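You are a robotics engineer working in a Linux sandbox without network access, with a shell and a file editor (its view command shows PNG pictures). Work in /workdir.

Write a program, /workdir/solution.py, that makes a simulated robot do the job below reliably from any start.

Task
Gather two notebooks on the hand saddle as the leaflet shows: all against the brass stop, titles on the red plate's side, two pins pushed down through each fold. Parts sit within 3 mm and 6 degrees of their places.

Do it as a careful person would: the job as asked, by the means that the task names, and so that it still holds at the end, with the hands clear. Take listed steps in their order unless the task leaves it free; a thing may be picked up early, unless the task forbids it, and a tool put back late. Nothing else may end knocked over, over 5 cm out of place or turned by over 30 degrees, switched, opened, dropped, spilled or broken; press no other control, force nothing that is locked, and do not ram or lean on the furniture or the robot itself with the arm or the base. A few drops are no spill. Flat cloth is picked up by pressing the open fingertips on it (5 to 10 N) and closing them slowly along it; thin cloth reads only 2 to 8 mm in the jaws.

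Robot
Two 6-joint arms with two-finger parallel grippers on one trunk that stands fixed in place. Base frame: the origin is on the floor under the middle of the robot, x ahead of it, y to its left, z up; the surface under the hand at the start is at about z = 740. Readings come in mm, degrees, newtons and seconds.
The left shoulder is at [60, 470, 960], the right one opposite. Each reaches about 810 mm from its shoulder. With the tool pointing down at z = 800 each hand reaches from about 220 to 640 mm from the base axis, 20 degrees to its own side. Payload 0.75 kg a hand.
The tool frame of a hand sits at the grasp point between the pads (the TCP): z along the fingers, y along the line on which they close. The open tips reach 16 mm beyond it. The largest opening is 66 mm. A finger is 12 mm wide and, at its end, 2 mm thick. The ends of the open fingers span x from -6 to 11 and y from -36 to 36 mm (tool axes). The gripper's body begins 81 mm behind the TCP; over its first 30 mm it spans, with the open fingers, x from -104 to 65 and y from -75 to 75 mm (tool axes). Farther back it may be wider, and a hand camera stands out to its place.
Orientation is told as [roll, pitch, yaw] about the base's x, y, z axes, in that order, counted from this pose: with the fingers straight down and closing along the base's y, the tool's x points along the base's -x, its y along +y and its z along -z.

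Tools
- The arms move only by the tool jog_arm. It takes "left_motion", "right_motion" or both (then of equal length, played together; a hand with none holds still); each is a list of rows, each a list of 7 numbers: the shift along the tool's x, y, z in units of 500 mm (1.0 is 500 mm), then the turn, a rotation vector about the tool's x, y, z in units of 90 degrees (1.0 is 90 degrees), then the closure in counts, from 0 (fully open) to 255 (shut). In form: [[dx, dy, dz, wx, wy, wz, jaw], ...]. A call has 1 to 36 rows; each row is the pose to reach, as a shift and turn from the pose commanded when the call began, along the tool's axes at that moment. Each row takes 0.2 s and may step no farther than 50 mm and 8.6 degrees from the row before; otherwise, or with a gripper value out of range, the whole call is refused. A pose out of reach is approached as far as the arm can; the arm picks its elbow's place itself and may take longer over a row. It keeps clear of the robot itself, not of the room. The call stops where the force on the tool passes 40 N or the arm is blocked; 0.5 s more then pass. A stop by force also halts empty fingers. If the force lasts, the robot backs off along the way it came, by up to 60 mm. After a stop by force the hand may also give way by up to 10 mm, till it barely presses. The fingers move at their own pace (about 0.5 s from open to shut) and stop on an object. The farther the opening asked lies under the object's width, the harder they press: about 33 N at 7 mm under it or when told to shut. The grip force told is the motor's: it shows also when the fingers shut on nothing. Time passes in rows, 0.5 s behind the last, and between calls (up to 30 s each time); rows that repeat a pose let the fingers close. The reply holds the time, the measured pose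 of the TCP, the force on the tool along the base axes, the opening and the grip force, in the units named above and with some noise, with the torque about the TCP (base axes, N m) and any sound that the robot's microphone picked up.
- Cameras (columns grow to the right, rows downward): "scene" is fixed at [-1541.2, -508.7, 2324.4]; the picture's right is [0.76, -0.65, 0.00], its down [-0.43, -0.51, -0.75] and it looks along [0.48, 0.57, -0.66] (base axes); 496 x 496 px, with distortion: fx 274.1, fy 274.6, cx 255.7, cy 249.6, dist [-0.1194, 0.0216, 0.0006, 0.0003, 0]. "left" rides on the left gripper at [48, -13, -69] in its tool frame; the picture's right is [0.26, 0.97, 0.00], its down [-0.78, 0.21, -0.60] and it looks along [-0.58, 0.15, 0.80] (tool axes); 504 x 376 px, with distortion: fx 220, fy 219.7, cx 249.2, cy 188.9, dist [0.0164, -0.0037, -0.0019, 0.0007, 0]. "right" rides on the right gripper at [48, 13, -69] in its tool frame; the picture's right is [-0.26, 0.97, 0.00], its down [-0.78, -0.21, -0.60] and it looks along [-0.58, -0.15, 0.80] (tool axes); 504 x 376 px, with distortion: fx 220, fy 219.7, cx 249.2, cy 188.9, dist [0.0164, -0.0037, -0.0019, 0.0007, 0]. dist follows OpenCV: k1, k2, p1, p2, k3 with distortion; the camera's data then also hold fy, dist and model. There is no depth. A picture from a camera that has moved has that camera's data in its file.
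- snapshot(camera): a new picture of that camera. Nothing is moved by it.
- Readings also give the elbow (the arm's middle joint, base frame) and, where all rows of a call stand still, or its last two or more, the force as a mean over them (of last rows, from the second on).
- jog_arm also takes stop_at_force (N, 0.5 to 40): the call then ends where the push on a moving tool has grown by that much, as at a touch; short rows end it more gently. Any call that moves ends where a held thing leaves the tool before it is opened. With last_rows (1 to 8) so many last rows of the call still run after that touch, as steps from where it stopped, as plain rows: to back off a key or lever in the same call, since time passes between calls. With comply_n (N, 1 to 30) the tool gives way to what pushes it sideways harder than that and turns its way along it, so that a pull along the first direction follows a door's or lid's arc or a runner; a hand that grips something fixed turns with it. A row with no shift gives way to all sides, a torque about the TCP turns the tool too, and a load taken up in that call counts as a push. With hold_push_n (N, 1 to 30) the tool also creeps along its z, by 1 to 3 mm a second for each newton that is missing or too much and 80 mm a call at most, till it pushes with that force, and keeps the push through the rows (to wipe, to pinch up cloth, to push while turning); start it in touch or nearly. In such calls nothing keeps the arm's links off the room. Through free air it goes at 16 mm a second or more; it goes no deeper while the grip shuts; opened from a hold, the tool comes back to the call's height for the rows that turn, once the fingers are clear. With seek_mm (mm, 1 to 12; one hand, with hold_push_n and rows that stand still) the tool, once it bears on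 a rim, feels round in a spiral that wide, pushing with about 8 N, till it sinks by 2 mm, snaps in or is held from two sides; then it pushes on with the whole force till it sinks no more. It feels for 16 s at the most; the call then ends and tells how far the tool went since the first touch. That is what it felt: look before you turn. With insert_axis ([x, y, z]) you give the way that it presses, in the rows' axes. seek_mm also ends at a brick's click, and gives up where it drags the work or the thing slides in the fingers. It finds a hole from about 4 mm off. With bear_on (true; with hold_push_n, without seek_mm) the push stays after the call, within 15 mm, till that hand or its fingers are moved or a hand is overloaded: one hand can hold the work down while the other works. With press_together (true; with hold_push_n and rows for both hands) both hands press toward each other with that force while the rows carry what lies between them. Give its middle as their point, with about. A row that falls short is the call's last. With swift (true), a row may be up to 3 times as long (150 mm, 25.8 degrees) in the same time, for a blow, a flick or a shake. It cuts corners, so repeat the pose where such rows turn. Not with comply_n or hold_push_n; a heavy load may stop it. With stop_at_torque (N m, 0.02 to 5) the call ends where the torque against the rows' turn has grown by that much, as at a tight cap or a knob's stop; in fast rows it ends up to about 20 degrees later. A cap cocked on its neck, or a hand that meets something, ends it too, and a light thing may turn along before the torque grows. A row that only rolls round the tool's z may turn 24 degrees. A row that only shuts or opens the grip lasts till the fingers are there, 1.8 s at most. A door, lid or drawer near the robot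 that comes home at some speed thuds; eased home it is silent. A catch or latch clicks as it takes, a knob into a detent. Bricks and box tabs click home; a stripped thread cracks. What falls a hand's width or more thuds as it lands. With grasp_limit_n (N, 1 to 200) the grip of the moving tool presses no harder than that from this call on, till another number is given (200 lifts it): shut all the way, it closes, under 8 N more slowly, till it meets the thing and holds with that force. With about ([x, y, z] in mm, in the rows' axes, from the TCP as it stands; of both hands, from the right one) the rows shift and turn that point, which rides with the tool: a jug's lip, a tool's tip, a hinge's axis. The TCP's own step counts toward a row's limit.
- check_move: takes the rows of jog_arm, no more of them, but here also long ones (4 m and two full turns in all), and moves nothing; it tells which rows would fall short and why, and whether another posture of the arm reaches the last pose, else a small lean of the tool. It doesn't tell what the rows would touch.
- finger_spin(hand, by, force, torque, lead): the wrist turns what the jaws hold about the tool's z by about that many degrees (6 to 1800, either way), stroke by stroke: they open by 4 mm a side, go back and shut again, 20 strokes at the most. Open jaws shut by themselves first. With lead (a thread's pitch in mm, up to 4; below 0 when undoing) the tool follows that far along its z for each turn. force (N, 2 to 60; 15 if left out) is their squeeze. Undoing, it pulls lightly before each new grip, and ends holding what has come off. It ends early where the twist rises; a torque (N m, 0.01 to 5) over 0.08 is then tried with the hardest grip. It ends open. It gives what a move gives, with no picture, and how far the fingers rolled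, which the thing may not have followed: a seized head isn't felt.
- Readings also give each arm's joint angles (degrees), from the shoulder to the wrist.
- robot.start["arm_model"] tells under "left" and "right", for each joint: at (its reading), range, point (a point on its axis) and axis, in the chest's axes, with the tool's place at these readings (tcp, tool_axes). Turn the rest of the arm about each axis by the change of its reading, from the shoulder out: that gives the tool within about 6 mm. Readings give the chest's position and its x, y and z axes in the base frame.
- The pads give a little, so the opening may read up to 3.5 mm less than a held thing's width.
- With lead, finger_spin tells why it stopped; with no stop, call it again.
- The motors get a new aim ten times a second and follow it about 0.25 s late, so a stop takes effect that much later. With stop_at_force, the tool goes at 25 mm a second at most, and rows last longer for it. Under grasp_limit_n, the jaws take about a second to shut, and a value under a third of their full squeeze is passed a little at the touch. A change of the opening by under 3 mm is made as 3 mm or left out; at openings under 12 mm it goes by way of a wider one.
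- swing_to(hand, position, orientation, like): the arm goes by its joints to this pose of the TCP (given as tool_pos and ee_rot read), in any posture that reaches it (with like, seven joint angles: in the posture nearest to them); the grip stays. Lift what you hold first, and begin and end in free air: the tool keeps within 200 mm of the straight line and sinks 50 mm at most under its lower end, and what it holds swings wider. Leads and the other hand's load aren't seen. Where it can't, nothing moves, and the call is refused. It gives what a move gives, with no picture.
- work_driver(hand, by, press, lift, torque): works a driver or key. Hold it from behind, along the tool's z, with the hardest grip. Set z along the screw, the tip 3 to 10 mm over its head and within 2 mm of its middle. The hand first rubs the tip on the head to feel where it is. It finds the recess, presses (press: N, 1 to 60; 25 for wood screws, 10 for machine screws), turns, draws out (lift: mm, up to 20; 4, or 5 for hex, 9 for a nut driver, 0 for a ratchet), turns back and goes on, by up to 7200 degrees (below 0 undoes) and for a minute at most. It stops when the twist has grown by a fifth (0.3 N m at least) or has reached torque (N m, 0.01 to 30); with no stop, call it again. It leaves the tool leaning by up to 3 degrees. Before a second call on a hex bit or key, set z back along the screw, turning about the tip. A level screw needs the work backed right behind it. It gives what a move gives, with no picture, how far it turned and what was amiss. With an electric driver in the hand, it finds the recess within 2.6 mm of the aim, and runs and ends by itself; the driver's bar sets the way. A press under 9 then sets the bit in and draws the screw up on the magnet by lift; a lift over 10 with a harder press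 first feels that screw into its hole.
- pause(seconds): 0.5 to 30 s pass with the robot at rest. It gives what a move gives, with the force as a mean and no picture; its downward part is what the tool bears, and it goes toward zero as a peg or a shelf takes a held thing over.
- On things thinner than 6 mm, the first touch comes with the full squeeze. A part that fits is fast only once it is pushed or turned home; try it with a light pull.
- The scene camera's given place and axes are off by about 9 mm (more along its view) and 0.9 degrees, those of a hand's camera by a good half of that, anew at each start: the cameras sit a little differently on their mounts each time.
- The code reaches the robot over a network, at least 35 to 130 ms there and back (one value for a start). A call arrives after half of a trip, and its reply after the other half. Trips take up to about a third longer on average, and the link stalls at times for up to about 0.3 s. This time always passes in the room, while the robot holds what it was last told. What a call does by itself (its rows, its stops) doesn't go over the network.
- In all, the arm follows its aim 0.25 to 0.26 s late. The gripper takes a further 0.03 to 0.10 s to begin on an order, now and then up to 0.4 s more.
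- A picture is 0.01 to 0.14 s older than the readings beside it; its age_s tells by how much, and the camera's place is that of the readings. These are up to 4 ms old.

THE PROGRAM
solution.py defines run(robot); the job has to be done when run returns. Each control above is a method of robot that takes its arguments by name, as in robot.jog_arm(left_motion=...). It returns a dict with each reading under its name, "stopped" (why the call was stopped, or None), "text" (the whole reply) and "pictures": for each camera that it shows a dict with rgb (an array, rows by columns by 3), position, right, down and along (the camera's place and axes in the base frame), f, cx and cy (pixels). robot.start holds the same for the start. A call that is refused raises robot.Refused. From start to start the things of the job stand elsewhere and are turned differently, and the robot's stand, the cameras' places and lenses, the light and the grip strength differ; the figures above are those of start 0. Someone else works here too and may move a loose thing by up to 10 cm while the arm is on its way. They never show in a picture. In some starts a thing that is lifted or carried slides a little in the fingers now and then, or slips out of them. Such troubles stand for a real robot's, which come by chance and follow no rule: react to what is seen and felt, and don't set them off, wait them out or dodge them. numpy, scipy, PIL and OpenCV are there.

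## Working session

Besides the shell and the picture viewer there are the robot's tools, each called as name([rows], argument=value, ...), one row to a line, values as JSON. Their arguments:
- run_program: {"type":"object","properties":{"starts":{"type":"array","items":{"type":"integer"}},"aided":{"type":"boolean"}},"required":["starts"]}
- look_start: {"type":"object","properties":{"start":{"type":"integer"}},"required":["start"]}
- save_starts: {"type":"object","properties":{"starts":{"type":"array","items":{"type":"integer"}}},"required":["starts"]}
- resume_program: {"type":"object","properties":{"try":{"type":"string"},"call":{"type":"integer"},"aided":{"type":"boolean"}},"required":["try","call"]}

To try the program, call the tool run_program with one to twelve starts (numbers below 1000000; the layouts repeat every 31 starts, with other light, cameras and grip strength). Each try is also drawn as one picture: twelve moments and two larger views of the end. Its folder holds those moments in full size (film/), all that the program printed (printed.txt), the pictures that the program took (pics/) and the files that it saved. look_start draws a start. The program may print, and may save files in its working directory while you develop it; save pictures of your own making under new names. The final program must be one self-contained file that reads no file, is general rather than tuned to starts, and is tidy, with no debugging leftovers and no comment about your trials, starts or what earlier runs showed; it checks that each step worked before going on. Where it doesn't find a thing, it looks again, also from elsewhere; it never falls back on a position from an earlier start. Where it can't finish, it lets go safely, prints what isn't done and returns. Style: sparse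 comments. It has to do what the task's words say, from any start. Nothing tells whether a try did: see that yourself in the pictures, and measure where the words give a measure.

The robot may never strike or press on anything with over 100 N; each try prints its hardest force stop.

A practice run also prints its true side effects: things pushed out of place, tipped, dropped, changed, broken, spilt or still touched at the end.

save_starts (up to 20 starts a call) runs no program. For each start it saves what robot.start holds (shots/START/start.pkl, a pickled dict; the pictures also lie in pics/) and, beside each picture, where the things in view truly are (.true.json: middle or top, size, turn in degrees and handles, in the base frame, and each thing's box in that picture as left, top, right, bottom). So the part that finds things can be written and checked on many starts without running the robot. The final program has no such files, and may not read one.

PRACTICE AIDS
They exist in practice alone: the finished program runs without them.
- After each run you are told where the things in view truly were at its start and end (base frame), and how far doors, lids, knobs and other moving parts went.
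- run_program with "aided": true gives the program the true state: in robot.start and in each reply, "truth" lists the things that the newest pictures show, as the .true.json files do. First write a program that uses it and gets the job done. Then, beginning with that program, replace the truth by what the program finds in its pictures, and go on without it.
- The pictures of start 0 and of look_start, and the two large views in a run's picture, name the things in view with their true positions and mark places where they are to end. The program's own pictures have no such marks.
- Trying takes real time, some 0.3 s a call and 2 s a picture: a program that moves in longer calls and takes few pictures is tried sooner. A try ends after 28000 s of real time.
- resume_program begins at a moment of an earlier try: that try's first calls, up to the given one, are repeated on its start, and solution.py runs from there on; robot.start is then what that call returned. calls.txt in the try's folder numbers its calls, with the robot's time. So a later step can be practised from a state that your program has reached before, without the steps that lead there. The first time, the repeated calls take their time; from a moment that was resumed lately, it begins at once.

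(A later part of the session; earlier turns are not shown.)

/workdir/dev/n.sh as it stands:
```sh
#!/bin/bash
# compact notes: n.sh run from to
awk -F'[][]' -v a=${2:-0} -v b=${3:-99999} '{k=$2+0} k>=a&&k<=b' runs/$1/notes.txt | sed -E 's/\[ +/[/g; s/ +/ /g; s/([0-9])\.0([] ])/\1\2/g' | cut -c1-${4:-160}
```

run_program(starts=[156,158,120,121,122,123,126,128,131,132,133,134], aided=true)

```text
start 156: the program ran to its end; ended at 1052 s after 656 calls; force stops 0; side effects: none; picture: runs/055_start156/film.png
truly, at the start (base frame, mm): gathering saddle middle [541.0, 4.0, 824.0], turned 105.0 degrees; white folded section middle [312.0, 288.0, 795.0], turned -80.0 degrees; white folded section middle [603.0, -272.0, 788.0], turned 71.0 degrees; yellow folded section middle [286.0, -140.0, 788.0], turned -92.0 degrees; yellow folded section middle [613.0, 280.0, 788.0], turned 70.0 degrees; blue folded section middle [441.0, 287.0, 795.0], turned -90.0 degrees; blue folded section middle [323.0, -347.0, 795.0], turned -54.0 degrees; teal folded cover middle [344.0, 112.0, 795.0], turned 9.0 degrees; purple folded cover middle [441.0, -311.0, 795.0], turned 88.0 degrees; red register pin middle [314.0, 21.0, 782.0], turned -90.0 degrees; red register pin middle [314.0, -29.0, 782.0], turned -90.0 degrees; red register pin middle [369.0, 21.0, 782.0], turned -90.0 degrees; red register pin middle [369.0, -29.0, 782.0], turned -90.0 degrees; gathering board middle [440.0, -3.0, 757.0], turned -90.0 degrees
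truly, at the end (base frame, mm): gathering saddle middle [546.0, 5.0, 824.0], turned 107.0 degrees; white folded section middle [524.0, 76.0, 836.0], turned -73.0 degrees; white folded section middle [567.0, -66.0, 836.0], turned 107.0 degrees; yellow folded section middle [567.0, -66.0, 840.0], turned 107.0 degrees; yellow folded section middle [524.0, 76.0, 840.0], turned 107.0 degrees; blue folded section middle [524.0, 76.0, 844.0], turned -73.0 degrees; blue folded section middle [567.0, -66.0, 844.0], turned -73.0 degrees; teal folded cover middle [567.0, -66.0, 848.0], turned 107.0 degrees; purple folded cover middle [524.0, 76.0, 848.0], turned 107.0 degrees; red register pin middle [514.0, 110.0, 879.0], turned -69.0 degrees; red register pin middle [577.0, -99.0, 879.0], turned -82.0 degrees; red register pin middle [556.0, -32.0, 879.0], turned -143.0 degrees; red register pin middle [534.0, 43.0, 879.0], turned -52.0 degrees; address label middle [519.0, 655.0, 816.0], turned -90.0 degrees; brown mailer right inner wall middle [404.0, 694.0, 741.0], turned to -0.0 degrees (shut 90.0, open 0.0)
truly, parts that move: brown mailer right inner wall turns from 90 (shut) to 0 (open) degrees: -0 at the start, -0 to -0 on the way, -0 at the end; brown mailer right wall top turns from 90 (shut) to 0 (open) degrees: -0 at the start, -0 to -0 on the way, -0 at the end; brown mailer right outer wall turns from 90 (shut) to 0 (open) degrees: -0 at the start, -0 to -0 on the way, -0 at the end
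GOOD 12 bad

start 158: the program ran to its end; ended at 1034 s after 617 calls; force stops 0; side effects: none; picture: runs/055_start158/film.png
truly, at the start (base frame, mm): gathering saddle middle [505.0, -41.0, 824.0], turned -92.0 degrees; white folded section middle [343.0, 345.0, 795.0], turned -83.0 degrees; white folded section middle [609.0, -333.0, 788.0], turned 114.0 degrees; yellow folded section middle [357.0, -183.0, 795.0], turned -20.0 degrees; yellow folded section middle [615.0, 313.0, 788.0], turned -77.0 degrees; blue folded section middle [470.0, 301.0, 795.0], turned 59.0 degrees; blue folded section middle [331.0, -356.0, 795.0], turned -92.0 degrees; teal folded cover middle [371.0, 89.0, 795.0], turned 69.0 degrees; purple folded cover middle [437.0, -329.0, 795.0], turned -92.0 degrees; red register pin middle [320.0, -12.0, 782.0], turned -92.0 degrees; red register pin middle [318.0, -62.0, 782.0], turned -92.0 degrees; red register pin middle [375.0, -14.0, 782.0], turned -92.0 degrees; red register pin middle [373.0, -64.0, 782.0], turned -92.0 degrees; gathering board middle [445.0, -40.0, 757.0], turned -92.0 degrees
truly, at the end (base frame, mm): gathering saddle middle [505.0, -41.0, 824.0], turned -92.0 degrees; white folded section middle [507.0, 33.0, 836.0], turned -92.0 degrees; white folded section middle [503.0, -115.0, 836.0], turned 88.0 degrees; yellow folded section middle [503.0, -116.0, 840.0], turned 88.0 degrees; yellow folded section middle [507.0, 33.0, 840.0], turned -92.0 degrees; blue folded section middle [507.0, 33.0, 844.0], turned -92.0 degrees; blue folded section middle [503.0, -115.0, 844.0], turned 88.0 degrees; teal folded cover middle [507.0, 33.0, 848.0], turned -92.0 degrees; purple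 folded cover middle [503.0, -115.0, 848.0], turned -92.0 degrees; red register pin middle [502.0, -150.0, 879.0], turned -114.0 degrees; red register pin middle [509.0, 67.0, 879.0], turned -69.0 degrees; red register pin middle [504.0, -80.0, 879.0], turned -123.0 degrees; red register pin middle [506.0, -2.0, 879.0], turned -52.0 degrees; address label middle [519.0, 655.0, 816.0], turned -90.0 degrees; brown mailer right inner wall middle [404.0, 694.0, 741.0], turned to -0.0 degrees (shut 90.0, open 0.0)
truly, parts that move: brown mailer right inner wall turns from 90 (shut) to 0 (open) degrees: -0 at the start, -0 to -0 on the way, -0 at the end; brown mailer right wall top turns from 90 (shut) to 0 (open) degrees: -0 at the start, -0 to -0 on the way, -0 at the end; brown mailer right back ear turns from 90 (shut) to 0 (open) degrees: 0 at the start, 0 to 0 on the way, 0 at the end
GOOD 11 bad

start 120: the program ran to its end; ended at 817 s after 498 calls; force stops 0; side effects: none; picture: runs/055_start120/film.png
truly, at the start (base frame, mm): gathering saddle middle [518.0, 49.0, 824.0], turned -94.0 degrees; white folded section middle [365.0, 331.0, 795.0], turned -100.0 degrees; white folded section middle [545.0, -243.0, 795.0], turned -94.0 degrees; yellow folded section middle [333.0, -83.0, 795.0], turned -160.0 degrees; yellow folded section middle [606.0, 327.0, 795.0], turned 110.0 degrees; blue folded section middle [477.0, 342.0, 795.0], turned -94.0 degrees; blue folded section middle [333.0, -260.0, 795.0], turned -94.0 degrees; teal folded cover middle [380.0, 180.0, 795.0], turned 179.0 degrees; purple folded cover middle [440.0, -236.0, 795.0], turned -94.0 degrees; red register pin middle [334.0, 85.0, 782.0], turned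 -94.0 degrees; red register pin middle [331.0, 35.0, 782.0], turned -94.0 degrees; red register pin middle [389.0, 81.0, 782.0], turned -94.0 degrees; red register pin middle [386.0, 32.0, 782.0], turned -94.0 degrees; gathering board middle [458.0, 53.0, 757.0], turned -94.0 degrees
truly, at the end (base frame, mm): gathering saddle middle [518.0, 49.0, 824.0], turned -94.0 degrees; white folded section middle [523.0, 123.0, 836.0], turned -94.0 degrees; white folded section middle [514.0, -25.0, 836.0], turned -94.0 degrees; yellow folded section middle [514.0, -25.0, 840.0], turned -94.0 degrees; yellow folded section middle [523.0, 123.0, 840.0], turned 86.0 degrees; blue folded section middle [523.0, 123.0, 844.0], turned -94.0 degrees; blue folded section middle [514.0, -25.0, 844.0], turned 86.0 degrees; teal folded cover middle [523.0, 123.0, 848.0], turned -94.0 degrees; purple folded cover middle [514.0, -25.0, 848.0], turned -94.0 degrees; red register pin middle [516.0, 11.0, 879.0], turned -139.0 degrees; red register pin middle [512.0, -59.0, 879.0], turned -107.0 degrees; red register pin middle [525.0, 158.0, 879.0], turned -78.0 degrees; red register pin middle [521.0, 88.0, 879.0], turned -69.0 degrees; address label middle [519.0, 705.0, 816.0], turned -90.0 degrees
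truly, parts that move: brown mailer right inner wall turns from 90 (shut) to 0 (open) degrees: -0 at the start, -0 to -0 on the way, -0 at the end
GOOD 11 bad

start 121: the program ran to its end; ended at 946 s after 600 calls; force stops 0; side effects: none; picture: runs/055_start121/film.png
truly, at the start (base frame, mm): gathering saddle middle [501.0, -20.0, 824.0], turned -90.0 degrees; white folded section middle [335.0, 347.0, 795.0], turned 78.0 degrees; white folded section middle [566.0, -312.0, 795.0], turned 159.0 degrees; yellow folded section middle [352.0, -119.0, 795.0], turned 172.0 degrees; yellow folded section middle [620.0, 285.0, 793.0], turned -51.0 degrees; blue folded section middle [441.0, 270.0, 795.0], turned -90.0 degrees; blue folded section middle [336.0, -340.0, 795.0], turned -90.0 degrees; teal folded cover middle [333.0, 99.0, 795.0], turned -127.0 degrees; purple folded cover middle [441.0, -310.0, 795.0], turned -90.0 degrees; red register pin middle [315.0, 4.0, 782.0], turned -90.0 degrees; red register pin middle [315.0, -46.0, 782.0], turned -90.0 degrees; red register pin middle [370.0, 4.0, 782.0], turned -90.0 degrees; red register pin middle [370.0, -46.0, 782.0], turned -90.0 degrees; gathering board middle [441.0, -20.0, 757.0], turned -90.0 degrees
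truly, at the end (base frame, mm): gathering saddle middle [502.0, -20.0, 824.0], turned -90.0 degrees; white folded section middle [502.0, 54.0, 836.0], turned -90.0 degrees; white folded section middle [502.0, -94.0, 836.0], turned 90.0 degrees; yellow folded section middle [502.0, -94.0, 840.0], turned 90.0 degrees; yellow folded section middle [502.0, 54.0, 840.0], turned -90.0 degrees; blue folded section middle [502.0, 54.0, 844.0], turned -90.0 degrees; blue folded section middle [502.0, -94.0, 844.0], turned 90.0 degrees; teal folded cover middle [502.0, 54.0, 848.0], turned -90.0 degrees; purple folded cover middle [502.0, -94.0, 848.0], turned -90.0 degrees; red register pin middle [502.0, -128.0, 879.0], turned -119.0 degrees; red register pin middle [502.0, 89.0, 879.0], turned -69.0 degrees; red register pin middle [502.0, -58.0, 879.0], turned -118.0 degrees; red register pin middle [501.0, 20.0, 879.0], turned -72.0 degrees; address label middle [519.0, 655.0, 816.0], turned -90.0 degrees; brown mailer right inner wall middle [404.0, 694.0, 741.0], turned to -0.0 degrees (shut 90.0, open 0.0)
truly, parts that move: brown mailer right inner wall turns from 90 (shut) to 0 (open) degrees: -0 at the start, -0 to -0 on the way, -0 at the end
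GOOD 12 bad

start 122: the program ran to its end; ended at 857 s after 513 calls; force stops 0; side effects: none; picture: runs/055_start122/film.png
truly, at the start (base frame, mm): gathering saddle middle [519.0, 15.0, 824.0], turned -88.0 degrees; white folded section middle [342.0, 328.0, 795.0], turned -88.0 degrees; white folded section middle [588.0, -316.0, 795.0], turned 106.0 degrees; yellow folded section middle [367.0, -134.0, 795.0], turned -167.0 degrees; yellow folded section middle [620.0, 364.0, 794.0], turned -14.0 degrees; blue folded section middle [433.0, 346.0, 795.0], turned 98.0 degrees; blue folded section middle [371.0, -362.0, 795.0], turned -105.0 degrees; teal folded cover middle [339.0, 137.0, 795.0], turned -1.0 degrees; purple folded cover middle [471.0, -277.0, 795.0], turned -88.0 degrees; red register pin middle [333.0, 32.0, 782.0], turned -88.0 degrees; red register pin middle [335.0, -18.0, 782.0], turned -88.0 degrees; red register pin middle [388.0, 34.0, 782.0], turned -88.0 degrees; red register pin middle [390.0, -16.0, 782.0], turned -88.0 degrees; gathering board middle [460.0, 13.0, 757.0], turned -88.0 degrees
truly, at the end (base frame, mm): gathering saddle middle [520.0, 15.0, 824.0], turned -88.0 degrees; white folded section middle [517.0, 89.0, 836.0], turned -88.0 degrees; white folded section middle [523.0, -59.0, 836.0], turned 92.0 degrees; yellow folded section middle [523.0, -59.0, 840.0], turned -88.0 degrees; yellow folded section middle [517.0, 89.0, 840.0], turned -88.0 degrees; blue folded section middle [517.0, 89.0, 844.0], turned 92.0 degrees; blue folded section middle [523.0, -59.0, 844.0], turned -88.0 degrees; teal folded cover middle [517.0, 89.0, 848.0], turned -88.0 degrees; purple folded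 cover middle [523.0, -59.0, 848.0], turned -88.0 degrees; red register pin middle [522.0, -23.0, 879.0], turned -133.0 degrees; red register pin middle [516.0, 124.0, 879.0], turned -66.0 degrees; red register pin middle [525.0, -93.0, 879.0], turned -108.0 degrees; red register pin middle [519.0, 54.0, 879.0], turned -54.0 degrees; address label middle [519.0, 705.0, 816.0], turned -90.0 degrees
truly, parts that move: brown mailer right inner wall turns from 90 (shut) to 0 (open) degrees: -0 at the start, -0 to -0 on the way, -0 at the end
GOOD 11 bad

start 123: the program ran to its end; ended at 1888 s after 1313 calls; force stops 0; side effects: none; picture: runs/055_start123/film.png
truly, at the start (base frame, mm): gathering saddle middle [522.0, 12.0, 824.0], turned -91.0 degrees; white folded section middle [352.0, 419.0, 795.0], turned 82.0 degrees; white folded section middle [592.0, -317.0, 795.0], turned -54.0 degrees; yellow folded section middle [340.0, -120.0, 795.0], turned -105.0 degrees; yellow folded section middle [590.0, 245.0, 795.0], turned -179.0 degrees; blue folded section middle [468.0, 303.0, 795.0], turned -91.0 degrees; blue folded section middle [326.0, -319.0, 795.0], turned -99.0 degrees; teal folded cover middle [331.0, 158.0, 795.0], turned 64.0 degrees; purple folded cover middle [447.0, -255.0, 795.0], turned 95.0 degrees; red register pin middle [336.0, 40.0, 782.0], turned -91.0 degrees; red register pin middle [335.0, -10.0, 782.0], turned -91.0 degrees; red register pin middle [391.0, 39.0, 782.0], turned -91.0 degrees; red register pin middle [390.0, -11.0, 782.0], turned -91.0 degrees; gathering board middle [462.0, 13.0, 757.0], turned -91.0 degrees
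truly, at the end (base frame, mm): gathering saddle middle [523.0, 12.0, 824.0], turned -91.0 degrees; white folded section middle [524.0, 86.0, 836.0], turned 89.0 degrees; white folded section middle [521.0, -62.0, 836.0], turned -91.0 degrees; yellow folded section middle [521.0, -62.0, 840.0], turned 89.0 degrees; yellow folded section middle [524.0, 87.0, 840.0], turned -91.0 degrees; blue folded section middle [524.0, 86.0, 844.0], turned -91.0 degrees; blue folded section middle [521.0, -62.0, 844.0], turned 89.0 degrees; teal folded cover middle [524.0, 87.0, 848.0], turned -91.0 degrees; purple folded cover middle [521.0, -63.0, 848.0], turned -91.0 degrees; red register pin middle [521.0, -97.0, 879.0], turned -111.0 degrees; red register pin middle [525.0, 121.0, 879.0], turned -69.0 degrees; red register pin middle [522.0, -28.0, 879.0], turned -122.0 degrees; red register pin middle [524.0, 52.0, 879.0], turned -66.0 degrees; address label middle [519.0, 705.0, 816.0], turned -90.0 degrees
truly, parts that move: brown mailer right inner wall turns from 90 (shut) to 0 (open) degrees: -0 at the start, -0 to -0 on the way, -0 at the end
GOOD 10 bad

start 126: the program ran to its end; ended at 801 s after 479 calls; force stops 0; side effects: none; picture: runs/055_start126/film.png
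truly, at the start (base frame, mm): gathering saddle middle [522.0, 53.0, 824.0], turned -85.0 degrees; white folded section middle [330.0, 357.0, 795.0], turned -85.0 degrees; white folded section middle [591.0, -233.0, 795.0], turned -85.0 degrees; yellow folded section middle [370.0, -111.0, 795.0], turned -85.0 degrees; yellow folded section middle [526.0, 378.0, 795.0], turned 88.0 degrees; blue folded section middle [437.0, 336.0, 795.0], turned -85.0 degrees; blue folded section middle [409.0, -350.0, 795.0], turned 95.0 degrees; teal folded cover middle [351.0, 164.0, 795.0], turned -179.0 degrees; purple folded cover middle [496.0, -216.0, 795.0], turned -99.0 degrees; red register pin middle [334.0, 60.0, 782.0], turned -85.0 degrees; red register pin middle [338.0, 11.0, 782.0], turned -85.0 degrees; red register pin middle [389.0, 65.0, 782.0], turned -85.0 degrees; red register pin middle [393.0, 15.0, 782.0], turned -85.0 degrees; gathering board middle [462.0, 47.0, 757.0], turned -85.0 degrees
truly, at the end (base frame, mm): gathering saddle middle [522.0, 53.0, 824.0], turned -85.0 degrees; white folded section middle [515.0, 127.0, 836.0], turned -85.0 degrees; white folded section middle [528.0, -21.0, 836.0], turned -85.0 degrees; yellow folded section middle [528.0, -21.0, 840.0], turned -85.0 degrees; yellow folded section middle [515.0, 127.0, 840.0], turned 95.0 degrees; blue folded section middle [515.0, 127.0, 844.0], turned -85.0 degrees; blue folded section middle [528.0, -22.0, 844.0], turned -85.0 degrees; teal folded cover middle [515.0, 126.0, 848.0], turned -85.0 degrees; purple folded cover middle [528.0, -22.0, 848.0], turned -85.0 degrees; red register pin middle [532.0, -56.0, 879.0], turned -121.0 degrees; red register pin middle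 [513.0, 161.0, 879.0], turned -61.0 degrees; red register pin middle [526.0, 13.0, 879.0], turned -128.0 degrees; red register pin middle [519.0, 91.0, 879.0], turned -49.0 degrees; address label middle [519.0, 705.0, 816.0], turned -90.0 degrees
truly, parts that move: brown mailer right inner wall turns from 90 (shut) to 0 (open) degrees: -0 at the start, -0 to -0 on the way, -0 at the end
GOOD 11 bad

start 128: the program ran to its end; ended at 1001 s after 594 calls; force stops 0; side effects: none; picture: runs/055_start128/film.png
truly, at the start (base frame, mm): gathering saddle middle [497.0, -81.0, 824.0], turned -85.0 degrees; white folded section middle [343.0, 315.0, 795.0], turned -90.0 degrees; white folded section middle [615.0, -347.0, 794.0], turned 178.0 degrees; yellow folded section middle [325.0, -162.0, 795.0], turned -135.0 degrees; yellow folded section middle [595.0, 343.0, 795.0], turned 49.0 degrees; blue folded section middle [449.0, 335.0, 795.0], turned 113.0 degrees; blue folded section middle [340.0, -325.0, 795.0], turned -90.0 degrees; teal folded cover middle [370.0, 141.0, 795.0], turned -90.0 degrees; purple folded cover middle [461.0, -340.0, 795.0], turned -74.0 degrees; red register pin middle [320.0, 19.0, 782.0], turned -90.0 degrees; red register pin middle [320.0, -31.0, 782.0], turned -90.0 degrees; red register pin middle [375.0, 19.0, 782.0], turned -90.0 degrees; red register pin middle [375.0, -31.0, 782.0], turned -90.0 degrees; gathering board middle [446.0, -5.0, 757.0], turned -90.0 degrees
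truly, at the end (base frame, mm): gathering saddle middle [498.0, -80.0, 824.0], turned -85.0 degrees; white folded section middle [492.0, -6.0, 836.0], turned -85.0 degrees; white folded section middle [504.0, -154.0, 836.0], turned -85.0 degrees; yellow folded section middle [504.0, -154.0, 840.0], turned 95.0 degrees; yellow folded section middle [492.0, -6.0, 840.0], turned -85.0 degrees; blue folded section middle [492.0, -6.0, 844.0], turned -85.0 degrees; blue folded section middle [504.0, -154.0, 844.0], turned 95.0 degrees; teal folded cover middle [492.0, -6.0, 848.0], turned -85.0 degrees; purple folded cover middle [504.0, -154.0, 848.0], turned -85.0 degrees; red register pin middle [502.0, -119.0, 879.0], turned -117.0 degrees; red register pin middle [508.0, -188.0, 879.0], turned -116.0 degrees; red register pin middle [495.0, -40.0, 879.0], turned -106.0 degrees; red register pin middle [490.0, 28.0, 879.0], turned -74.0 degrees; address label middle [519.0, 705.0, 816.0], turned -90.0 degrees
truly, parts that move: brown mailer right inner wall turns from 90 (shut) to 0 (open) degrees: -0 at the start, -0 to -0 on the way, -0 at the end; brown mailer right outer wall turns from 90 (shut) to 0 (open) degrees: -0 at the start, -0 to -0 on the way, -0 at the end
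GOOD 11 bad

start 131: the program ran to its end; ended at 1459 s after 1046 calls; force stops 0; side effects: none; picture: runs/055_start131/film.png
truly, at the start (base frame, mm): gathering saddle middle [509.0, 23.0, 824.0], turned -92.0 degrees; white folded section middle [353.0, 393.0, 795.0], turned 99.0 degrees; white folded section middle [616.0, -261.0, 793.0], turned -20.0 degrees; yellow folded section middle [339.0, -120.0, 795.0], turned -92.0 degrees; yellow folded section middle [610.0, 363.0, 795.0], turned -24.0 degrees; blue folded section middle [461.0, 315.0, 795.0], turned -92.0 degrees; blue folded section middle [321.0, -361.0, 795.0], turned -93.0 degrees; teal folded cover middle [367.0, 168.0, 795.0], turned -12.0 degrees; purple folded cover middle [436.0, -304.0, 795.0], turned 91.0 degrees; red register pin middle [325.0, 54.0, 782.0], turned -92.0 degrees; red register pin middle [323.0, 4.0, 782.0], turned -92.0 degrees; red register pin middle [379.0, 52.0, 782.0], turned -92.0 degrees; red register pin middle [378.0, 2.0, 782.0], turned -92.0 degrees; gathering board middle [450.0, 25.0, 757.0], turned -92.0 degrees
truly, at the end (base frame, mm): gathering saddle middle [510.0, 23.0, 824.0], turned -92.0 degrees; white folded section middle [513.0, 98.0, 836.0], turned 88.0 degrees; white folded section middle [507.0, -51.0, 836.0], turned 88.0 degrees; yellow folded section middle [507.0, -51.0, 840.0], turned -92.0 degrees; yellow folded section middle [513.0, 98.0, 840.0], turned -92.0 degrees; blue folded section middle [513.0, 97.0, 844.0], turned -92.0 degrees; blue folded section middle [507.0, -51.0, 844.0], turned 88.0 degrees; teal folded cover middle [513.0, 98.0, 848.0], turned -92.0 degrees; purple folded cover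 middle [507.0, -51.0, 848.0], turned -92.0 degrees; red register pin middle [515.0, 132.0, 879.0], turned -63.0 degrees; red register pin middle [506.0, -86.0, 879.0], turned -114.0 degrees; red register pin middle [509.0, -17.0, 879.0], turned -123.0 degrees; red register pin middle [512.0, 63.0, 879.0], turned -66.0 degrees; address label middle [519.0, 705.0, 816.0], turned -90.0 degrees
truly, parts that move: brown mailer right inner wall turns from 90 (shut) to 0 (open) degrees: -0 at the start, -0 to -0 on the way, -0 at the end
GOOD 12 bad

start 132: the program ran to its end; ended at 1016 s after 623 calls; force stops 0; side effects: none; picture: runs/055_start132/film.png
truly, at the start (base frame, mm): gathering saddle middle [560.0, 42.0, 824.0], turned -90.0 degrees; white folded section middle [395.0, 362.0, 795.0], turned -90.0 degrees; white folded section middle [649.0, -304.0, 795.0], turned 155.0 degrees; yellow folded section middle [395.0, -108.0, 795.0], turned -90.0 degrees; yellow folded section middle [641.0, 305.0, 788.0], turned 90.0 degrees; blue folded section middle [500.0, 332.0, 795.0], turned -90.0 degrees; blue folded section middle [370.0, -325.0, 795.0], turned 114.0 degrees; teal folded cover middle [395.0, 192.0, 795.0], turned -90.0 degrees; purple folded cover middle [493.0, -214.0, 795.0], turned 73.0 degrees; red register pin middle [374.0, 66.0, 782.0], turned -90.0 degrees; red register pin middle [374.0, 16.0, 782.0], turned -90.0 degrees; red register pin middle [429.0, 66.0, 782.0], turned -90.0 degrees; red register pin middle [429.0, 16.0, 782.0], turned -90.0 degrees; gathering board middle [500.0, 42.0, 757.0], turned -90.0 degrees
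truly, at the end (base frame, mm): gathering saddle middle [561.0, 42.0, 824.0], turned -90.0 degrees; white folded section middle [561.0, 116.0, 836.0], turned -90.0 degrees; white folded section middle [561.0, -32.0, 836.0], turned 90.0 degrees; yellow folded section middle [561.0, -32.0, 840.0], turned 90.0 degrees; yellow folded section middle [561.0, 116.0, 840.0], turned 90.0 degrees; blue folded section middle [561.0, 116.0, 844.0], turned -90.0 degrees; blue folded section middle [561.0, -32.0, 844.0], turned 90.0 degrees; teal folded cover middle [561.0, 116.0, 848.0], turned -90.0 degrees; purple folded cover middle [561.0, -32.0, 848.0], turned -90.0 degrees; red register pin middle [562.0, 151.0, 879.0], turned -72.0 degrees; red register pin middle [561.0, 80.0, 879.0], turned -50.0 degrees; red register pin middle [561.0, -67.0, 879.0], turned -118.0 degrees; red register pin middle [561.0, 3.0, 879.0], turned -131.0 degrees; address label middle [569.0, 655.0, 816.0], turned -90.0 degrees
truly, parts that move: brown mailer right inner wall turns from 90 (shut) to 0 (open) degrees: -0 at the start, -0 to -0 on the way, -0 at the end
GOOD 12 bad

start 133: the program ran to its end; ended at 1369 s after 833 calls; force stops 0; side effects: none; picture: runs/055_start133/film.png
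truly, at the start (base frame, mm): gathering saddle middle [538.0, -16.0, 824.0], turned -70.0 degrees; white folded section middle [346.0, 304.0, 795.0], turned -91.0 degrees; white folded section middle [589.0, -259.0, 795.0], turned 178.0 degrees; yellow folded section middle [336.0, -166.0, 795.0], turned -91.0 degrees; yellow folded section middle [574.0, 338.0, 795.0], turned -142.0 degrees; blue folded section middle [450.0, 272.0, 795.0], turned -91.0 degrees; blue folded section middle [329.0, -365.0, 795.0], turned -114.0 degrees; teal folded cover middle [302.0, 134.0, 795.0], turned 102.0 degrees; purple folded cover middle [457.0, -331.0, 795.0], turned -88.0 degrees; red register pin middle [319.0, 9.0, 782.0], turned -91.0 degrees; red register pin middle [318.0, -41.0, 782.0], turned -91.0 degrees; red register pin middle [374.0, 8.0, 782.0], turned -91.0 degrees; red register pin middle [373.0, -42.0, 782.0], turned -91.0 degrees; gathering board middle [444.0, -18.0, 757.0], turned -91.0 degrees
truly, at the end (base frame, mm): gathering saddle middle [540.0, -16.0, 824.0], turned -70.0 degrees; white folded section middle [514.0, 54.0, 836.0], turned -70.0 degrees; white folded section middle [565.0, -86.0, 836.0], turned 110.0 degrees; yellow folded section middle [565.0, -86.0, 840.0], turned -70.0 degrees; yellow folded section middle [514.0, 54.0, 840.0], turned -70.0 degrees; blue folded section middle [514.0, 54.0, 844.0], turned -70.0 degrees; blue folded section middle [565.0, -86.0, 844.0], turned -70.0 degrees; teal folded cover middle [514.0, 54.0, 848.0], turned -70.0 degrees; purple folded cover middle [565.0, -86.0, 848.0], turned -70.0 degrees; red register pin middle [577.0, -119.0, 879.0], turned -152.0 degrees; red register pin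 middle [501.0, 86.0, 879.0], turned -69.0 degrees; red register pin middle [553.0, -54.0, 879.0], turned -140.0 degrees; red register pin middle [525.0, 21.0, 879.0], turned -48.0 degrees; address label middle [519.0, 705.0, 816.0], turned -90.0 degrees
truly, parts that move: brown mailer right inner wall turns from 90 (shut) to 0 (open) degrees: -0 at the start, -0 to -0 on the way, -0 at the end; brown mailer right outer wall turns from 90 (shut) to 0 (open) degrees: -0 at the start, -0 to -0 on the way, -0 at the end
GOOD 10 bad

start 134: the program ran to its end; ended at 1011 s after 643 calls; force stops 0; side effects: none; picture: runs/055_start134/film.png
truly, at the start (base frame, mm): gathering saddle middle [549.0, 0.0, 824.0], turned -91.0 degrees; white folded section middle [376.0, 323.0, 795.0], turned -108.0 degrees; white folded section middle [634.0, -296.0, 788.0], turned -85.0 degrees; yellow folded section middle [370.0, -143.0, 795.0], turned 23.0 degrees; yellow folded section middle [641.0, 350.0, 795.0], turned -137.0 degrees; blue folded section middle [500.0, 311.0, 795.0], turned -75.0 degrees; blue folded section middle [370.0, -352.0, 795.0], turned -96.0 degrees; teal folded cover middle [400.0, 135.0, 795.0], turned 43.0 degrees; purple folded cover middle [482.0, -288.0, 795.0], turned -91.0 degrees; red register pin middle [364.0, 28.0, 782.0], turned -91.0 degrees; red register pin middle [363.0, -22.0, 782.0], turned -91.0 degrees; red register pin middle [419.0, 27.0, 782.0], turned -91.0 degrees; red register pin middle [418.0, -23.0, 782.0], turned -91.0 degrees; gathering board middle [489.0, 1.0, 757.0], turned -91.0 degrees
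truly, at the end (base frame, mm): gathering saddle middle [550.0, 0.0, 824.0], turned -91.0 degrees; white folded section middle [552.0, 74.0, 836.0], turned -91.0 degrees; white folded section middle [548.0, -74.0, 836.0], turned -91.0 degrees; yellow folded section middle [548.0, -75.0, 840.0], turned 89.0 degrees; yellow folded section middle [552.0, 74.0, 840.0], turned 89.0 degrees; blue folded section middle [552.0, 74.0, 844.0], turned -91.0 degrees; blue folded section middle [548.0, -74.0, 844.0], turned 89.0 degrees; teal folded cover middle [552.0, 74.0, 848.0], turned -91.0 degrees; purple folded cover middle [548.0, -75.0, 848.0], turned -91.0 degrees; red register pin middle [547.0, -109.0, 879.0], turned -122.0 degrees; red register pin middle [552.0, 110.0, 879.0], turned -82.0 degrees; red register pin middle [548.0, -40.0, 879.0], turned -133.0 degrees; red register pin middle [551.0, 40.0, 879.0], turned -52.0 degrees; address label middle [569.0, 655.0, 816.0], turned -90.0 degrees
truly, parts that move: brown mailer right inner wall turns from 90 (shut) to 0 (open) degrees: -0 at the start, -0 to -0 on the way, -0 at the end; brown mailer right back ear turns from 90 (shut) to 0 (open) degrees: 0 at the start, 0 to 0 on the way, 0 at the end
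GOOD 12 bad
```

```bash
cd /workdir; python3 dev/s.py 055 2>&1 | cut -c1-220 | head -80
```

```text
055_start120 |19 wR1s|48 wL2ss|94 yL1s|125 yR*6>.|141 yR3 ~4s|173 bR2 ~6s|203 bL1s|242 tL*4>.|260 tL1s|293 pR1s|325 PR1|366 PL0|404 PR0|441 PL0 END498 cpu91 :: GOOD 11 bad
055_start121 |19 wR*4>.|36 wR1s|69 wL3 ~9ss|105 yL1 pass8 ~3s|137 yR*19.. ~8|165 bR2 ~13s ov-33 ov-32|209 bL1s|240 tL1 ~4s ov-31|282 pR1s ov33|320 PR0|405 PL0|450 PR0|527 PL0 END600 cpu95 :: GOOD 12 bad
055_start122 |19 wR2 ~3s|51 wL2ss|86 yL4 ~4s|117 yR*4>..|137 yR2 ~3s ov-33|177 bR2 pass40s|208 bL2 !211 blue section is not where it was!$|233 bL2ss|265 tL*4>.|281 tL2s|312 pR1s ov32|350 PR1|386 PL0|429 PR0|472 PL0 END51
055_start123 |19 wR*4>.|34 wR2s|68 wL2ss|104 yL*5>.|120 yL1s|154 yR*7>.|171 yR4 LEFT183 !184 right arm was stopped on its way!$|206 yR7 !208 yellow section is not where it was!$$|247 yR*7>.|265 yR5 ~3(23.5/30.0)ss|306 bR
055_start126 |19 wR1 ov30s|50 wL2ss|87 yL2 ~3s|118 yR*5>..|140 yR2 ~4s|171 bR2 ~10s|200 bL1s|231 tL*4>.|249 tL1 ~5s|281 pR1s|313 PR2|345 PL0 MISS|391 PR0|428 PL0 END479 cpu87 :: GOOD 11 bad
055_start128 |19 wR5 ~9s|63 wL2 ~6ss|106 yL6 ~10s ov-33 ov-33|151 yR*7>..|171 yR4 ~11s|220 bR2 ~13 ~3s ov32|279 bL2 ~10s|310 tL1s|349 pR1 pass36s ov32 ov14 ov14 ov13s|423 PR0 MISS|481 PR0|512 PR0|552 PL0 END594 cpu103 ::
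055_start131 |19 wR4 ~3s|50 wL2ss|83 yL3 ~3s|116 yR*6> !121 yellow section is not where it was!$|142 yR*6>..|163 yR3 ~7s ov-33 ov-32s|211 bR2 ~4s ov33 ov33 ov33|263 bL1s|293 tL*4>....|327 tL2 ~5s ov-13|365 pR2>|382 pR2 ~
055_start132 |19 wR*6>.|38 wR2 pass18s|71 wL2ss|113 yL4s ov-33 ov-33 ov-33 ov-21s|199 yR*6>..|221 yR3 ~6s|257 bR2 pass33s|289 bL1(35.7/38.0)s|321 tL1s|353 pR2>|372 pR1 ~3s|404 PR2|442 PL1|517 PR1|579 PL0 END623 cpu111 ::
055_start133 $|37 wR*5>..|62 wR2 ~3s|95 wL2 ~4ss|141 yL*6>. LEFT153 !154 yellow section was stopped on its way!$$|194 yL3 ~5ss|228 yR*7>..|248 yR4 LEFT261 !262 right arm was stopped on its way!$|284 yR9 ~4ss|320 bR4 pass
055_start134 |19 wR2 !29 white section has shifted in fingers!$|55 wR6 ~3(26.0/23.0)s|88 wL2 ~4ss|145 yL*6>..|168 yL2s|204 yR*4>.... LEFT231...|260 yR2 ~10s|294 bR2 ~10s|326 bL1s|366 tL3 ~11s|401 pR1s|432 PR1|466 PL1|498
055_start156 $|37 wR1s|67 wL2ss|111 yL7 ~3s|144 yR*7>..|165 yR4 ~4(32.5/30.5)s|196 bR2 pass12s ov32 ov32|244 bL1 ~3s|286 pR4>|304 pL3s|338 tL*6>.|357 tR3 pass7 ~6s|390 PL1|463 PR2|545 PL0|616 PR1 END656 cpu137 :: GOOD 12
055_start158 |19 wR*8> LEFT26....|50 wR1s|82 wL2 ov-9 !96 white section has shifted in fingers!$|123 wL2ss|166 yL*6>.|185 yL2s|215 yR*7>.|234 yR4 ~5s|266 bR2 ~4s|296 bL2 !299 blue section is not where it was!$$|339 bL2 ~
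```

```bash
cd /workdir; for s in 123 131 133; do echo == $s; grep -h "TROUBLE\|MISS\|STOPPED\| plan \|ASTRAY" runs/055_start$s/notes.txt | sed -E 's/\[ +/[/g; s/ +/ /g' | cut -c1-110; done | head -150
```

```text
== 123
[19] plan white section 1 right 4.1 False SPINE along-30 across-0 off4 cam+1 [-0.0 -0.0 22.5 329.4 49.6 -0.1]
[34] plan white section 1 right 1.7 True LEAF along32 across-20 off65 cam-1 [0.0 0.0 0.0 106.0 -0.0 48.0]
[56] slide plan white section right 0.1 along20 across-0 off-5 cam-1
[68] plan white section -1 left 2.0 True LEAF along32 across20 off65 cam-1 [-0.0 -0.0 180.0 -106.0 0.0 48.0]
[91] slide plan white section left 0.0 along20 across-0 off-5 cam-1
[101] slide plan white section right 1.3 along28 across-0 off-4 cam+1
[104] plan yellow section -1 left 4.7 False SPINE along-25 across-0 off4 cam-1 [-0.0 0.0 167.0 -270.5 51.5 -0.
[120] plan yellow section -1 left 1.4 True LEAF along32 across20 off65 cam-1 [0.0 -0.0 180.0 -106.0 -0.0 52.0]
[144] slide plan yellow section left 0.0 along20 across-0 off-5 cam-1
[154] plan yellow section 1 right 6.8 False SPINE along30 across-0 off-4 cam-1 [0.0 -0.0 -163.9 172.0 -167.7 -
[171] plan yellow section 1 right 3.9 True LEAF along32 across20 off69 cam-1 [0.0 0.0 0.0 106.0 0.0 52.0]
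[183] STOPPED stopped in row 6 (right hand): the held thing left the tool; the commanded pose is now the measu
[184] TROUBLE the right arm was stopped on its way
[206] plan yellow section 1 right 7.2 True LEAF along50 across20 off68 cam+1 [0.0 0.0 0.0 106.0 0.0 52.0]
[208] TROUBLE the yellow section is not where it was
[247] plan yellow section 1 right 6.8 False SPINE along-30 across-0 off4 cam+1 [-0.0 -0.2 -125.4 125.2 -148.3 
[265] plan yellow section 1 right 4.7 True LEAF along40 across-20 off69 cam+1 [0.0 0.0 0.0 106.0 0.0 52.0]
[285] slide plan yellow section right 0.1 along20 across-0 off-5 cam-1
[303] slide plan yellow section left 1.2 along20 across-0 off-5 cam+1
[306] plan blue section 1 right 1.6 True LEAF along40 across20 off65 cam-1 [0.0 0.0 0.0 106.0 0.0 56.0]
[327] slide plan blue section right 0.1 along28 across-0 off-4 cam-1
[362] plan blue section -1 left 1.3 True LEAF along40 across-20 off65 cam-1 [0.0 0.0 180.0 -106.0 0.0 56.0]
[384] slide plan blue section left 0.0 along20 across-0 off-5 cam-1
[394] plan teal cover -1 left 4.7 True LEAF along-40 across20 off-65 cam+1 [0.0 0.0 0.0 -106.0 0.0 60.0]
[416] slide plan teal cover left 0.0 along-20 across-0 off5 cam+1
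[426] plan purple cover 1 right 4.7 True LEAF along32 across28 off69 cam-1 [0.0 0.0 0.0 106.0 0.0 60.0]
[447] slide plan purple cover right 0.1 along28 across-0 off-4 cam-1
[465] pin plan 39.0 right 0.8 along26 across-24 off39 cam+1
[503] pin plan -39.0 left 0.4 along-19 across-24 off-39 cam-1
[528] MISS [-0.9 0.0]
[544] MISS [-4.9 -0.8]
[554] MISS [-4.9 -0.5]
[570] MISS [-5.3 -0.4]
[579] MISS [-3.5 -0.3]
[632] MISS [-5.5 -0.2]
[683] MISS [-3.9 -0.2]
[693] MISS [-4.2 -0.1]
[693] TROUBLE a pin does not find its hole
[726] MISS [-1.7 0.0]
[755] MISS [-1.5 -0.3]
[775] MISS [-1.5 0.6]
[781] MISS [-1.2 0.2]
[787] MISS [-1.2 0.1]
[856] MISS [-1.2 -0.2]
[862] MISS [-1.2 -0.0]
[891] MISS [-1.2 -0.3]
[891] TROUBLE a pin does not find its hole
[918] MISS [-1.2 0.0]
[981] MISS [-1.1 -0.3]
[987] MISS [-1.1 -0.6]
[993] MISS [-1.8 -0.2]
[999] MISS [-2.1 -0.3]
[1015] MISS [-2.0 -0.3]
[1041] MISS [-1.2 -0.5]
[1071] MISS [-1.2 -0.6]
[1071] TROUBLE a pin does not find its hole
[1108] MISS [-2.2 0.0]
[1160] MISS [-3.0 -0.0]
[1176] MISS [-1.4 -0.0]
[1224] pin plan 109.0 right 0.1 along16 across-20 off109 cam+1
[1269] pin plan -109.0 left 0.0 along-13 across-16 off-109 cam-1
== 131
[19] plan white section 1 right 4.1 True LEAF along-32 across-20 off-65 cam+1 [-0.0 0.0 180.0 106.0 0.0 48.0]
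[41] slide plan white section right 0.0 along-20 across-0 off5 cam+1
[50] plan white section -1 left 1.8 True LEAF along-40 across20 off-65 cam+1 [0.0 0.0 0.0 -106.0 0.0 48.0]
[71] slide plan white section left 0.0 along-20 across-0 off5 cam+1
[80] slide plan white section right 1.3 along-28 across-0 off4 cam-1
[83] plan yellow section -1 left 3.4 True LEAF along-32 across20 off-69 cam+1 [0.0 0.0 0.0 -106.0 0.0 52.0]
[106] slide plan yellow section left 0.0 along-20 across-0 off5 cam+1
[116] plan yellow section 1 right 6.2 False SPINE along30 across-0 off-4 cam+1 [0.0 0.0 -157.5 179.3 -160.3 -0
[121] TROUBLE the yellow section is not where it was
[142] plan yellow section 1 right 5.8 False SPINE along20 across-0 off-5 cam-1 [-0.0 0.0 149.8 145.6 -151.2 -0
[163] plan yellow section 1 right 2.9 True LEAF along-40 across20 off-65 cam+1 [0.0 0.0 180.0 106.0 0.0 52.0]
[185] slide plan yellow section right 0.1 along-20 across-0 off5 cam+1
[208] slide plan yellow section left 1.2 along-20 across-0 off5 cam-1
[211] plan blue section 1 right 1.6 True LEAF along40 across20 off65 cam-1 [0.0 0.0 0.0 106.0 0.0 56.0]
[232] slide plan blue section right 0.1 along20 across-0 off-5 cam-1
[263] plan blue section -1 left 1.3 True LEAF along40 across-20 off65 cam-1 [0.0 0.0 180.0 -106.0 -0.0 56.0]
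[284] slide plan blue section left 0.0 along20 across-0 off-5 cam-1
[293] plan teal cover -1 left 4.4 False SPINE along30 across-0 off-4 cam+1 [-0.0 -0.0 140.2 -187.5 -136.8 -1.4
[327] plan teal cover -1 left 1.5 True LEAF along-40 across20 off-65 cam+1 [0.0 0.0 0.0 -106.0 0.0 60.0]
[349] slide plan teal cover left 0.0 along-20 across-0 off5 cam+1
[365] plan purple cover 1 right 1.5 False LEAF along-40 across-20 off-65 cam+1 [0.0 0.0 -161.6 330.1 -85.7 -1.
[382] plan purple cover 1 right 1.5 True LEAF along40 across20 off65 cam-1 [0.0 0.0 0.0 106.0 -0.0 60.0]
[402] slide plan purple cover right 0.1 along20 across-0 off-5 cam-1
[411] pin plan 39.0 right 0.8 along26 across-24 off39 cam+1
[465] pin plan -39.0 left 0.1 along-16 across-20 off-39 cam-1
[509] MISS [-1.4 0.0]
[527] MISS [-3.9 0.0]
[533] MISS [-3.8 -0.1]
[539] MISS [-3.8 0.1]
[551] MISS [-4.6 0.1]
[567] MISS [-2.6 -0.2]
[579] MISS [-2.6 -0.2]
[585] MISS [-2.7 -1.2]
[585] TROUBLE a pin does not find its hole
[616] MISS [-3.2 0.0]
[622] MISS [-3.4 -1.2]
[631] MISS [-3.3 -0.6]
[642] MISS [-3.6 -0.4]
[659] MISS [-1.8 -0.1]
[665] MISS [-1.8 -1.2]
[684] MISS [-1.7 -0.5]
[714] MISS [-1.7 -1.2]
[714] TROUBLE a pin does not find its hole
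[740] MISS [-1.1 0.0]
[762] MISS [-1.2 0.0]
[777] MISS [-2.4 -0.9]
[792] MISS [-2.4 -0.6]
[803] MISS [-2.4 -1.2]
[843] pin plan 109.0 right 0.1 along13 across-16 off109 cam+1
[873] MISS [-0.0 0.0]
[900] MISS [0.1 -0.9]
[938] MISS [1.4 -1.2]
[978] pin plan -109.0 left 0.0 along-10 across-17 off-109 cam-1
[1021] MISS [-2.7 0.0]
[1027] MISS [-1.4 -0.0]
== 133
[37] plan white section 1 right 4.9 False SPINE along-30 across-0 off4 cam+1 [-0.1 -0.0 -6.8 255.1 -78.6 -0.2]
[62] plan white section 1 right 1.8 True LEAF along32 across-20 off65 cam-1 [0.0 0.0 0.0 106.0 0.0 48.0]
[84] slide plan white section right 2.1 along28 across-12 off11 cam-1
[95] plan white section -1 left 2.5 True LEAF along32 across-20 off65 cam-1 [-0.0 -12.6 179.6 -106.0 3.5 60.2]
[119] slide plan white section left 0.0 along20 across-0 off-5 cam-1
[129] slide plan white section right 3.4 along28 across-12 off11 cam+1
[141] plan yellow section -1 left 5.8 False SPINE along-25 across-0 off4 cam-1 [-0.1 -0.1 153.2 -281.0 126.5 -
[153] STOPPED stopped in row 21 (left hand): the held thing left the tool; the commanded pose is now the measu
[154] TROUBLE the yellow section was stopped on its way
[194] plan yellow section -1 left 2.8 True LEAF along32 across20 off65 cam-1 [-0.0 12.6 179.6 -106.0 -3.5 64.2
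[215] slide plan yellow section left 0.2 along28 across-0 off-4 cam-1
[225] slide plan white section right 4.7 along36 across-12 off-34 cam-1
[228] plan yellow section 1 right 7.2 False SPINE along30 across-0 off-4 cam-1 [0.0 -0.1 -111.2 41.5 -235.2 -0
[248] plan yellow section 1 right 4.3 True LEAF along-40 across20 off-69 cam-1 [0.0 -0.0 180.0 106.0 0.0 52.0]
[261] STOPPED stopped in row 6 (right hand): the held thing left the tool; the commanded pose is now the measu
[262] TROUBLE the right arm was stopped on its way
[284] plan yellow section 1 right 8.9 True LEAF along-32 across-20 off-65 cam+1 [-0.0 -37.4 176.1 106.0 10.2 9
[307] slide plan yellow section right 2.1 along-28 across12 off-11 cam+1
[317] slide plan yellow section left 1.2 along20 across-0 off-5 cam+1
[320] plan blue section 1 right 4.5 True LEAF along-40 across20 off-65 cam+1 [0.0 -12.6 179.6 106.0 3.5 68.2]
[345] slide plan blue section right 2.1 along-28 across12 off-11 cam+1
[356] plan blue section -1 left 1.4 True LEAF along40 across-20 off65 cam-1 [0.0 0.0 180.0 -106.0 0.0 56.0]
[379] slide plan blue section left 0.0 along20 across-0 off-5 cam-1
[390] plan teal cover -1 left 2.0 False LEAF along40 across-20 off65 cam-1 [-0.1 0.0 158.8 -339.8 -55.5 -1.4]
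[407] plan teal cover -1 left 1.4 True LEAF along-40 across20 off-65 cam+1 [0.0 0.0 0.0 -106.0 0.0 60.0]
[428] slide plan teal cover left 0.0 along-20 across-0 off5 cam+1
[448] plan purple cover 1 right 2.0 True LEAF along32 across-20 off65 cam-1 [0.0 0.0 0.0 106.0 0.0 60.0]
[461] TROUBLE the purple cover has shifted in the fingers
[506] plan purple cover 1 right 4.1 True LEAF along40 across-20 off69 cam+1 [0.0 0.0 0.0 106.0 0.0 60.0]
[526] slide plan purple cover right 2.3 along28 across-12 off-4 cam-1
[544] slide plan teal cover left 1.3 along-28 across-0 off4 cam-1
```

```bash
cd /workdir; grep -n "def truerr" -A10 dev/tail.py; dev/n.sh 055_start123 503 600 150
```

```text
138:def truerr(job,pin):
139-    sc=job.scene; t,s=true_thing(pin,sc),true_thing(job.saddle,sc)
140-    if not(t and s): return ''
141-    S=sc.frame(job.saddle); yaw=s['yaw']+180*(np.cos(np.radians(s['yaw']-heading(S)))<0); m=inv(S)@sc.frame(pin)
142-    return f"err{apply(m,(0,0,-30))-apply(inv(standing(*s['centre'][:2],yaw)),t['centre'])} tilt{np.degrees(np.arccos(m[2,2])):.0f}/{t['tilt']}"
[503] pin plan -39 left 0.4 along-19 across-24 off-39 cam-1
[506] odd teal0.29/28
[506] pick red sup1.00/23 S0.79/176 est[27.6 -130.9 29.2] rpy[-0.1 -3.7 -88.7] true[25.3 -131.6 30] y0 t4
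[508] odd teal0.32/22
[508] pick red sup0.96/26 S0.72/166 est[27.9 -130.9 29] rpy[-0.3 -3.8 -88.7] true[25.3 -131.6 30] y0 t4
[510] pick red sup1.00/33 S0.76/137 est[28.1 -130.7 28.9] rpy[-0.3 -3.9 -88.7] true[25.3 -131.6 30] y0 t4
[512] grip 11.6
[514] held red sup0.81/21 S0.67/152 est[27 -129.9 68.8] rpy[-1.6 -0.6 -89] true[24.3 -130.6 70] y-1 t1 hand[12.1 1.1 30.5] F[0.1 -0.1 -3.8] o11.6
[516] saddle 84 0.99
[517] post [205.9 -112.9 61.8] own [-5.3 -8.5 -0]
[518] odd teal0.30/23
[520] odd teal0.35/23
[521] tip 1.00/22 [1.3 2 11.5] 0.2 None err[0 -0.2 0.5] tilt1/1 20
[524] odd teal0.30/23
[525] tip 1.00/22 [-1 0.5 5.3] -0.4 None err[0.3 -0.3 0.3] tilt1/0 20
[527] odd teal0.13/23
[528] tip 0.90/21 [-5.4 4.1 -11.3] 2.2 None err[0.2 -0.4 0.7] tilt2/0 16
[528] MISS [-0.9 0]
[531] tip 0.95/22 [-0.2 2.2 10.3] -0.4 None err[-0.3 -0.4 0.3] tilt1/2 20
[537] tip 0.95/22 [-5.5 0.6 6.2] 0.9 None err[-0 -0.6 0.2] tilt1/1 18
[541] tip 1.00/22 [-4.1 0.4 7.1] -1.6 None err[0.2 -0.7 0.1] tilt1/2 20
[544] tip 0.95/21 [-4.4 -0.4 -1.3] 6.9 None err[0.4 -0.9 0.6] tilt2/1 18
[544] MISS [-4.9 -0.8]
[547] tip 1.00/22 [-3.3 2.9 9.8] 0.6 None err[0.5 -0.7 0.8] tilt1/3 19
[551] tip 0.95/22 [-4.7 0.6 8] -0.5 None err[0.2 -0.5 0] tilt0/2 18
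[554] tip 1.00/23 [-5.2 0.5 -4.7] 6.4 None err[0.3 -0.1 0.3] tilt1/0 20
[554] MISS [-4.9 -0.5]
[557] tip 0.91/23 [-3 0.4 9.7] 0.3 None err[-0 -0.8 0.7] tilt0/2 18
[567] tip 1.00/23 [-4.4 -0.1 6.6] -1.1 None err[-0.3 -1 0.6] tilt1/2 20
[570] tip 1.00/23 [-4.9 -0.1 -4.8] 6.1 None err[0.5 0 0.2] tilt1/1 21
[570] MISS [-5.3 -0.4]
[573] tip 0.91/23 [-5.7 0 9.7] -1.6 None err[0.5 0 0.7] tilt1/1 18
[576] tip 1.00/23 [-2.9 1.2 9.1] -1.2 None err[-0 -0.3 0.1] tilt1/2 19
[579] tip 0.96/23 [-4.4 0.2 -4.9] 7.4 None err[0 -0.7 0.1] tilt1/1 19
[579] MISS [-3.5 -0.3]
[582] tip 0.96/23 [-3.3 -0.4 10.7] -1.5 None err[-0.2 -0.5 0.7] tilt0/2 18
[592] tip 0.96/23 [-4.1 -0.5 7.9] -1.1 None err[-0.1 -0.4 -0.1] tilt1/2 18
```

```bash
cd /workdir; dev/n.sh 055_start131 465 560 150; for r in runs/055_*; do echo -n "$r "; grep -c MISS $r/notes.txt; done | tr '\n' ' '
```

```text
[465] pin plan -39 left 0.1 along-16 across-20 off-39 cam-1
[468] pick red sup0.95/21 S0.73/176 est[27.8 -130.6 28.7] rpy[-0 -4 -87.8] true[25.6 -131.2 30] y0 t4
[470] odd teal0.36/25
[470] pick red sup1.00/26 S0.75/162 est[28.1 -130.5 28.6] rpy[-0.4 -4.2 -87.8] true[25.6 -131.2 30] y0 t4
[472] pick red sup1.00/29 S0.72/138 est[28.4 -130.3 28.6] rpy[-0.6 -4.3 -87.8] true[25.6 -131.2 30] y0 t4
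[477] grip 11.5
[479] odd teal0.31/32
[479] held red sup0.80/20 S0.74/155 est[27.4 -129.1 69.3] rpy[-1.7 -2 -87.6] true[24.6 -130.2 71] y0 t1 hand[12.8 -1.3 32.2] F[1.2 -2.2 -4] o11.5
[481] saddle 115 0.87
[482] post [207.5 -109.9 61.8] own [-5.1 -8.6 -0]
[486] tip 0.86/21 [2.1 0.7 11.6] 0.8 None err[-0 -0.2 0.6] tilt1/1 16
[496] tip 0.95/22 [0.6 0.6 8.2] -1 None err[-0.4 -1.1 1.2] tilt0/1 20
[506] tip 0.95/22 [-0.6 0.1 8.6] -2.1 None err[-0.5 -0.5 0.6] tilt0/0 20
[508] odd teal0.26/23
[509] odd teal0.31/54
[509] tip 1.00/22 [-0.6 -0.2 -1.1] 8.3 None err[-0.8 -0.8 0.9] tilt3/2 20
[509] MISS [-1.4 0]
[512] tip 1.00/22 [0.6 1.8 10.9] 0.1 None err[-0.2 -0.6 0.9] tilt0/1 20
[519] tip 0.95/22 [-2.1 1.1 7.7] 0 None err[0.2 -0.3 0.7] tilt1/0 20
[524] tip 0.95/22 [-2.9 0.9 8.5] -0.8 None err[-0.4 -0.5 0.5] tilt1/0 18
[527] tip 0.95/22 [-2.1 0.6 -1.2] 7.7 None err[-0.2 -0 0.8] tilt2/2 19
[527] MISS [-3.9 0]
[530] tip 0.91/23 [-3 0.5 10.2] -0.4 None err[-0.6 -0.6 1.1] tilt1/0 16
[533] tip 0.96/23 [-3.2 -1 -1] 7.5 None err[-0.5 -0.6 1] tilt2/1 20
[533] MISS [-3.8 -0.1]
[536] tip 0.91/23 [-3.4 1.6 10.4] 0.1 None err[-0.2 -0.6 0.4] tilt1/1 18
[539] tip 0.91/23 [-4 0.2 -4.5] 6.1 None err[-0.6 -0.3 0.5] tilt1/0 18
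[539] MISS [-3.8 0.1]
[542] tip 0.96/23 [-3.6 -0 7.5] -4 None err[-0.5 -0.3 0.5] tilt1/0 18
[548] tip 1.00/23 [-3.2 0.6 8] -1.9 None err[-0.2 -0.9 1] tilt0/0 20
[551] tip 1.00/22 [-3.3 1.1 -4.4] 5.7 None err[0.1 -0.3 0.6] tilt1/1 18
[551] MISS [-4.6 0.1]
[554] tip 0.95/22 [-3.7 -1 8.9] -3.1 -4.5 err[-0.6 -1.3 0.9] tilt1/0 19
runs/055_start120 0 runs/055_start121 0 runs/055_start122 0 runs/055_start123 27 runs/055_start126 1 runs/055_start128 1 runs/055_start131 26 runs/055_start132 0 runs/055_start133 1 runs/055_start134 0 runs/055_start156 0 runs/055_start158 0 
```

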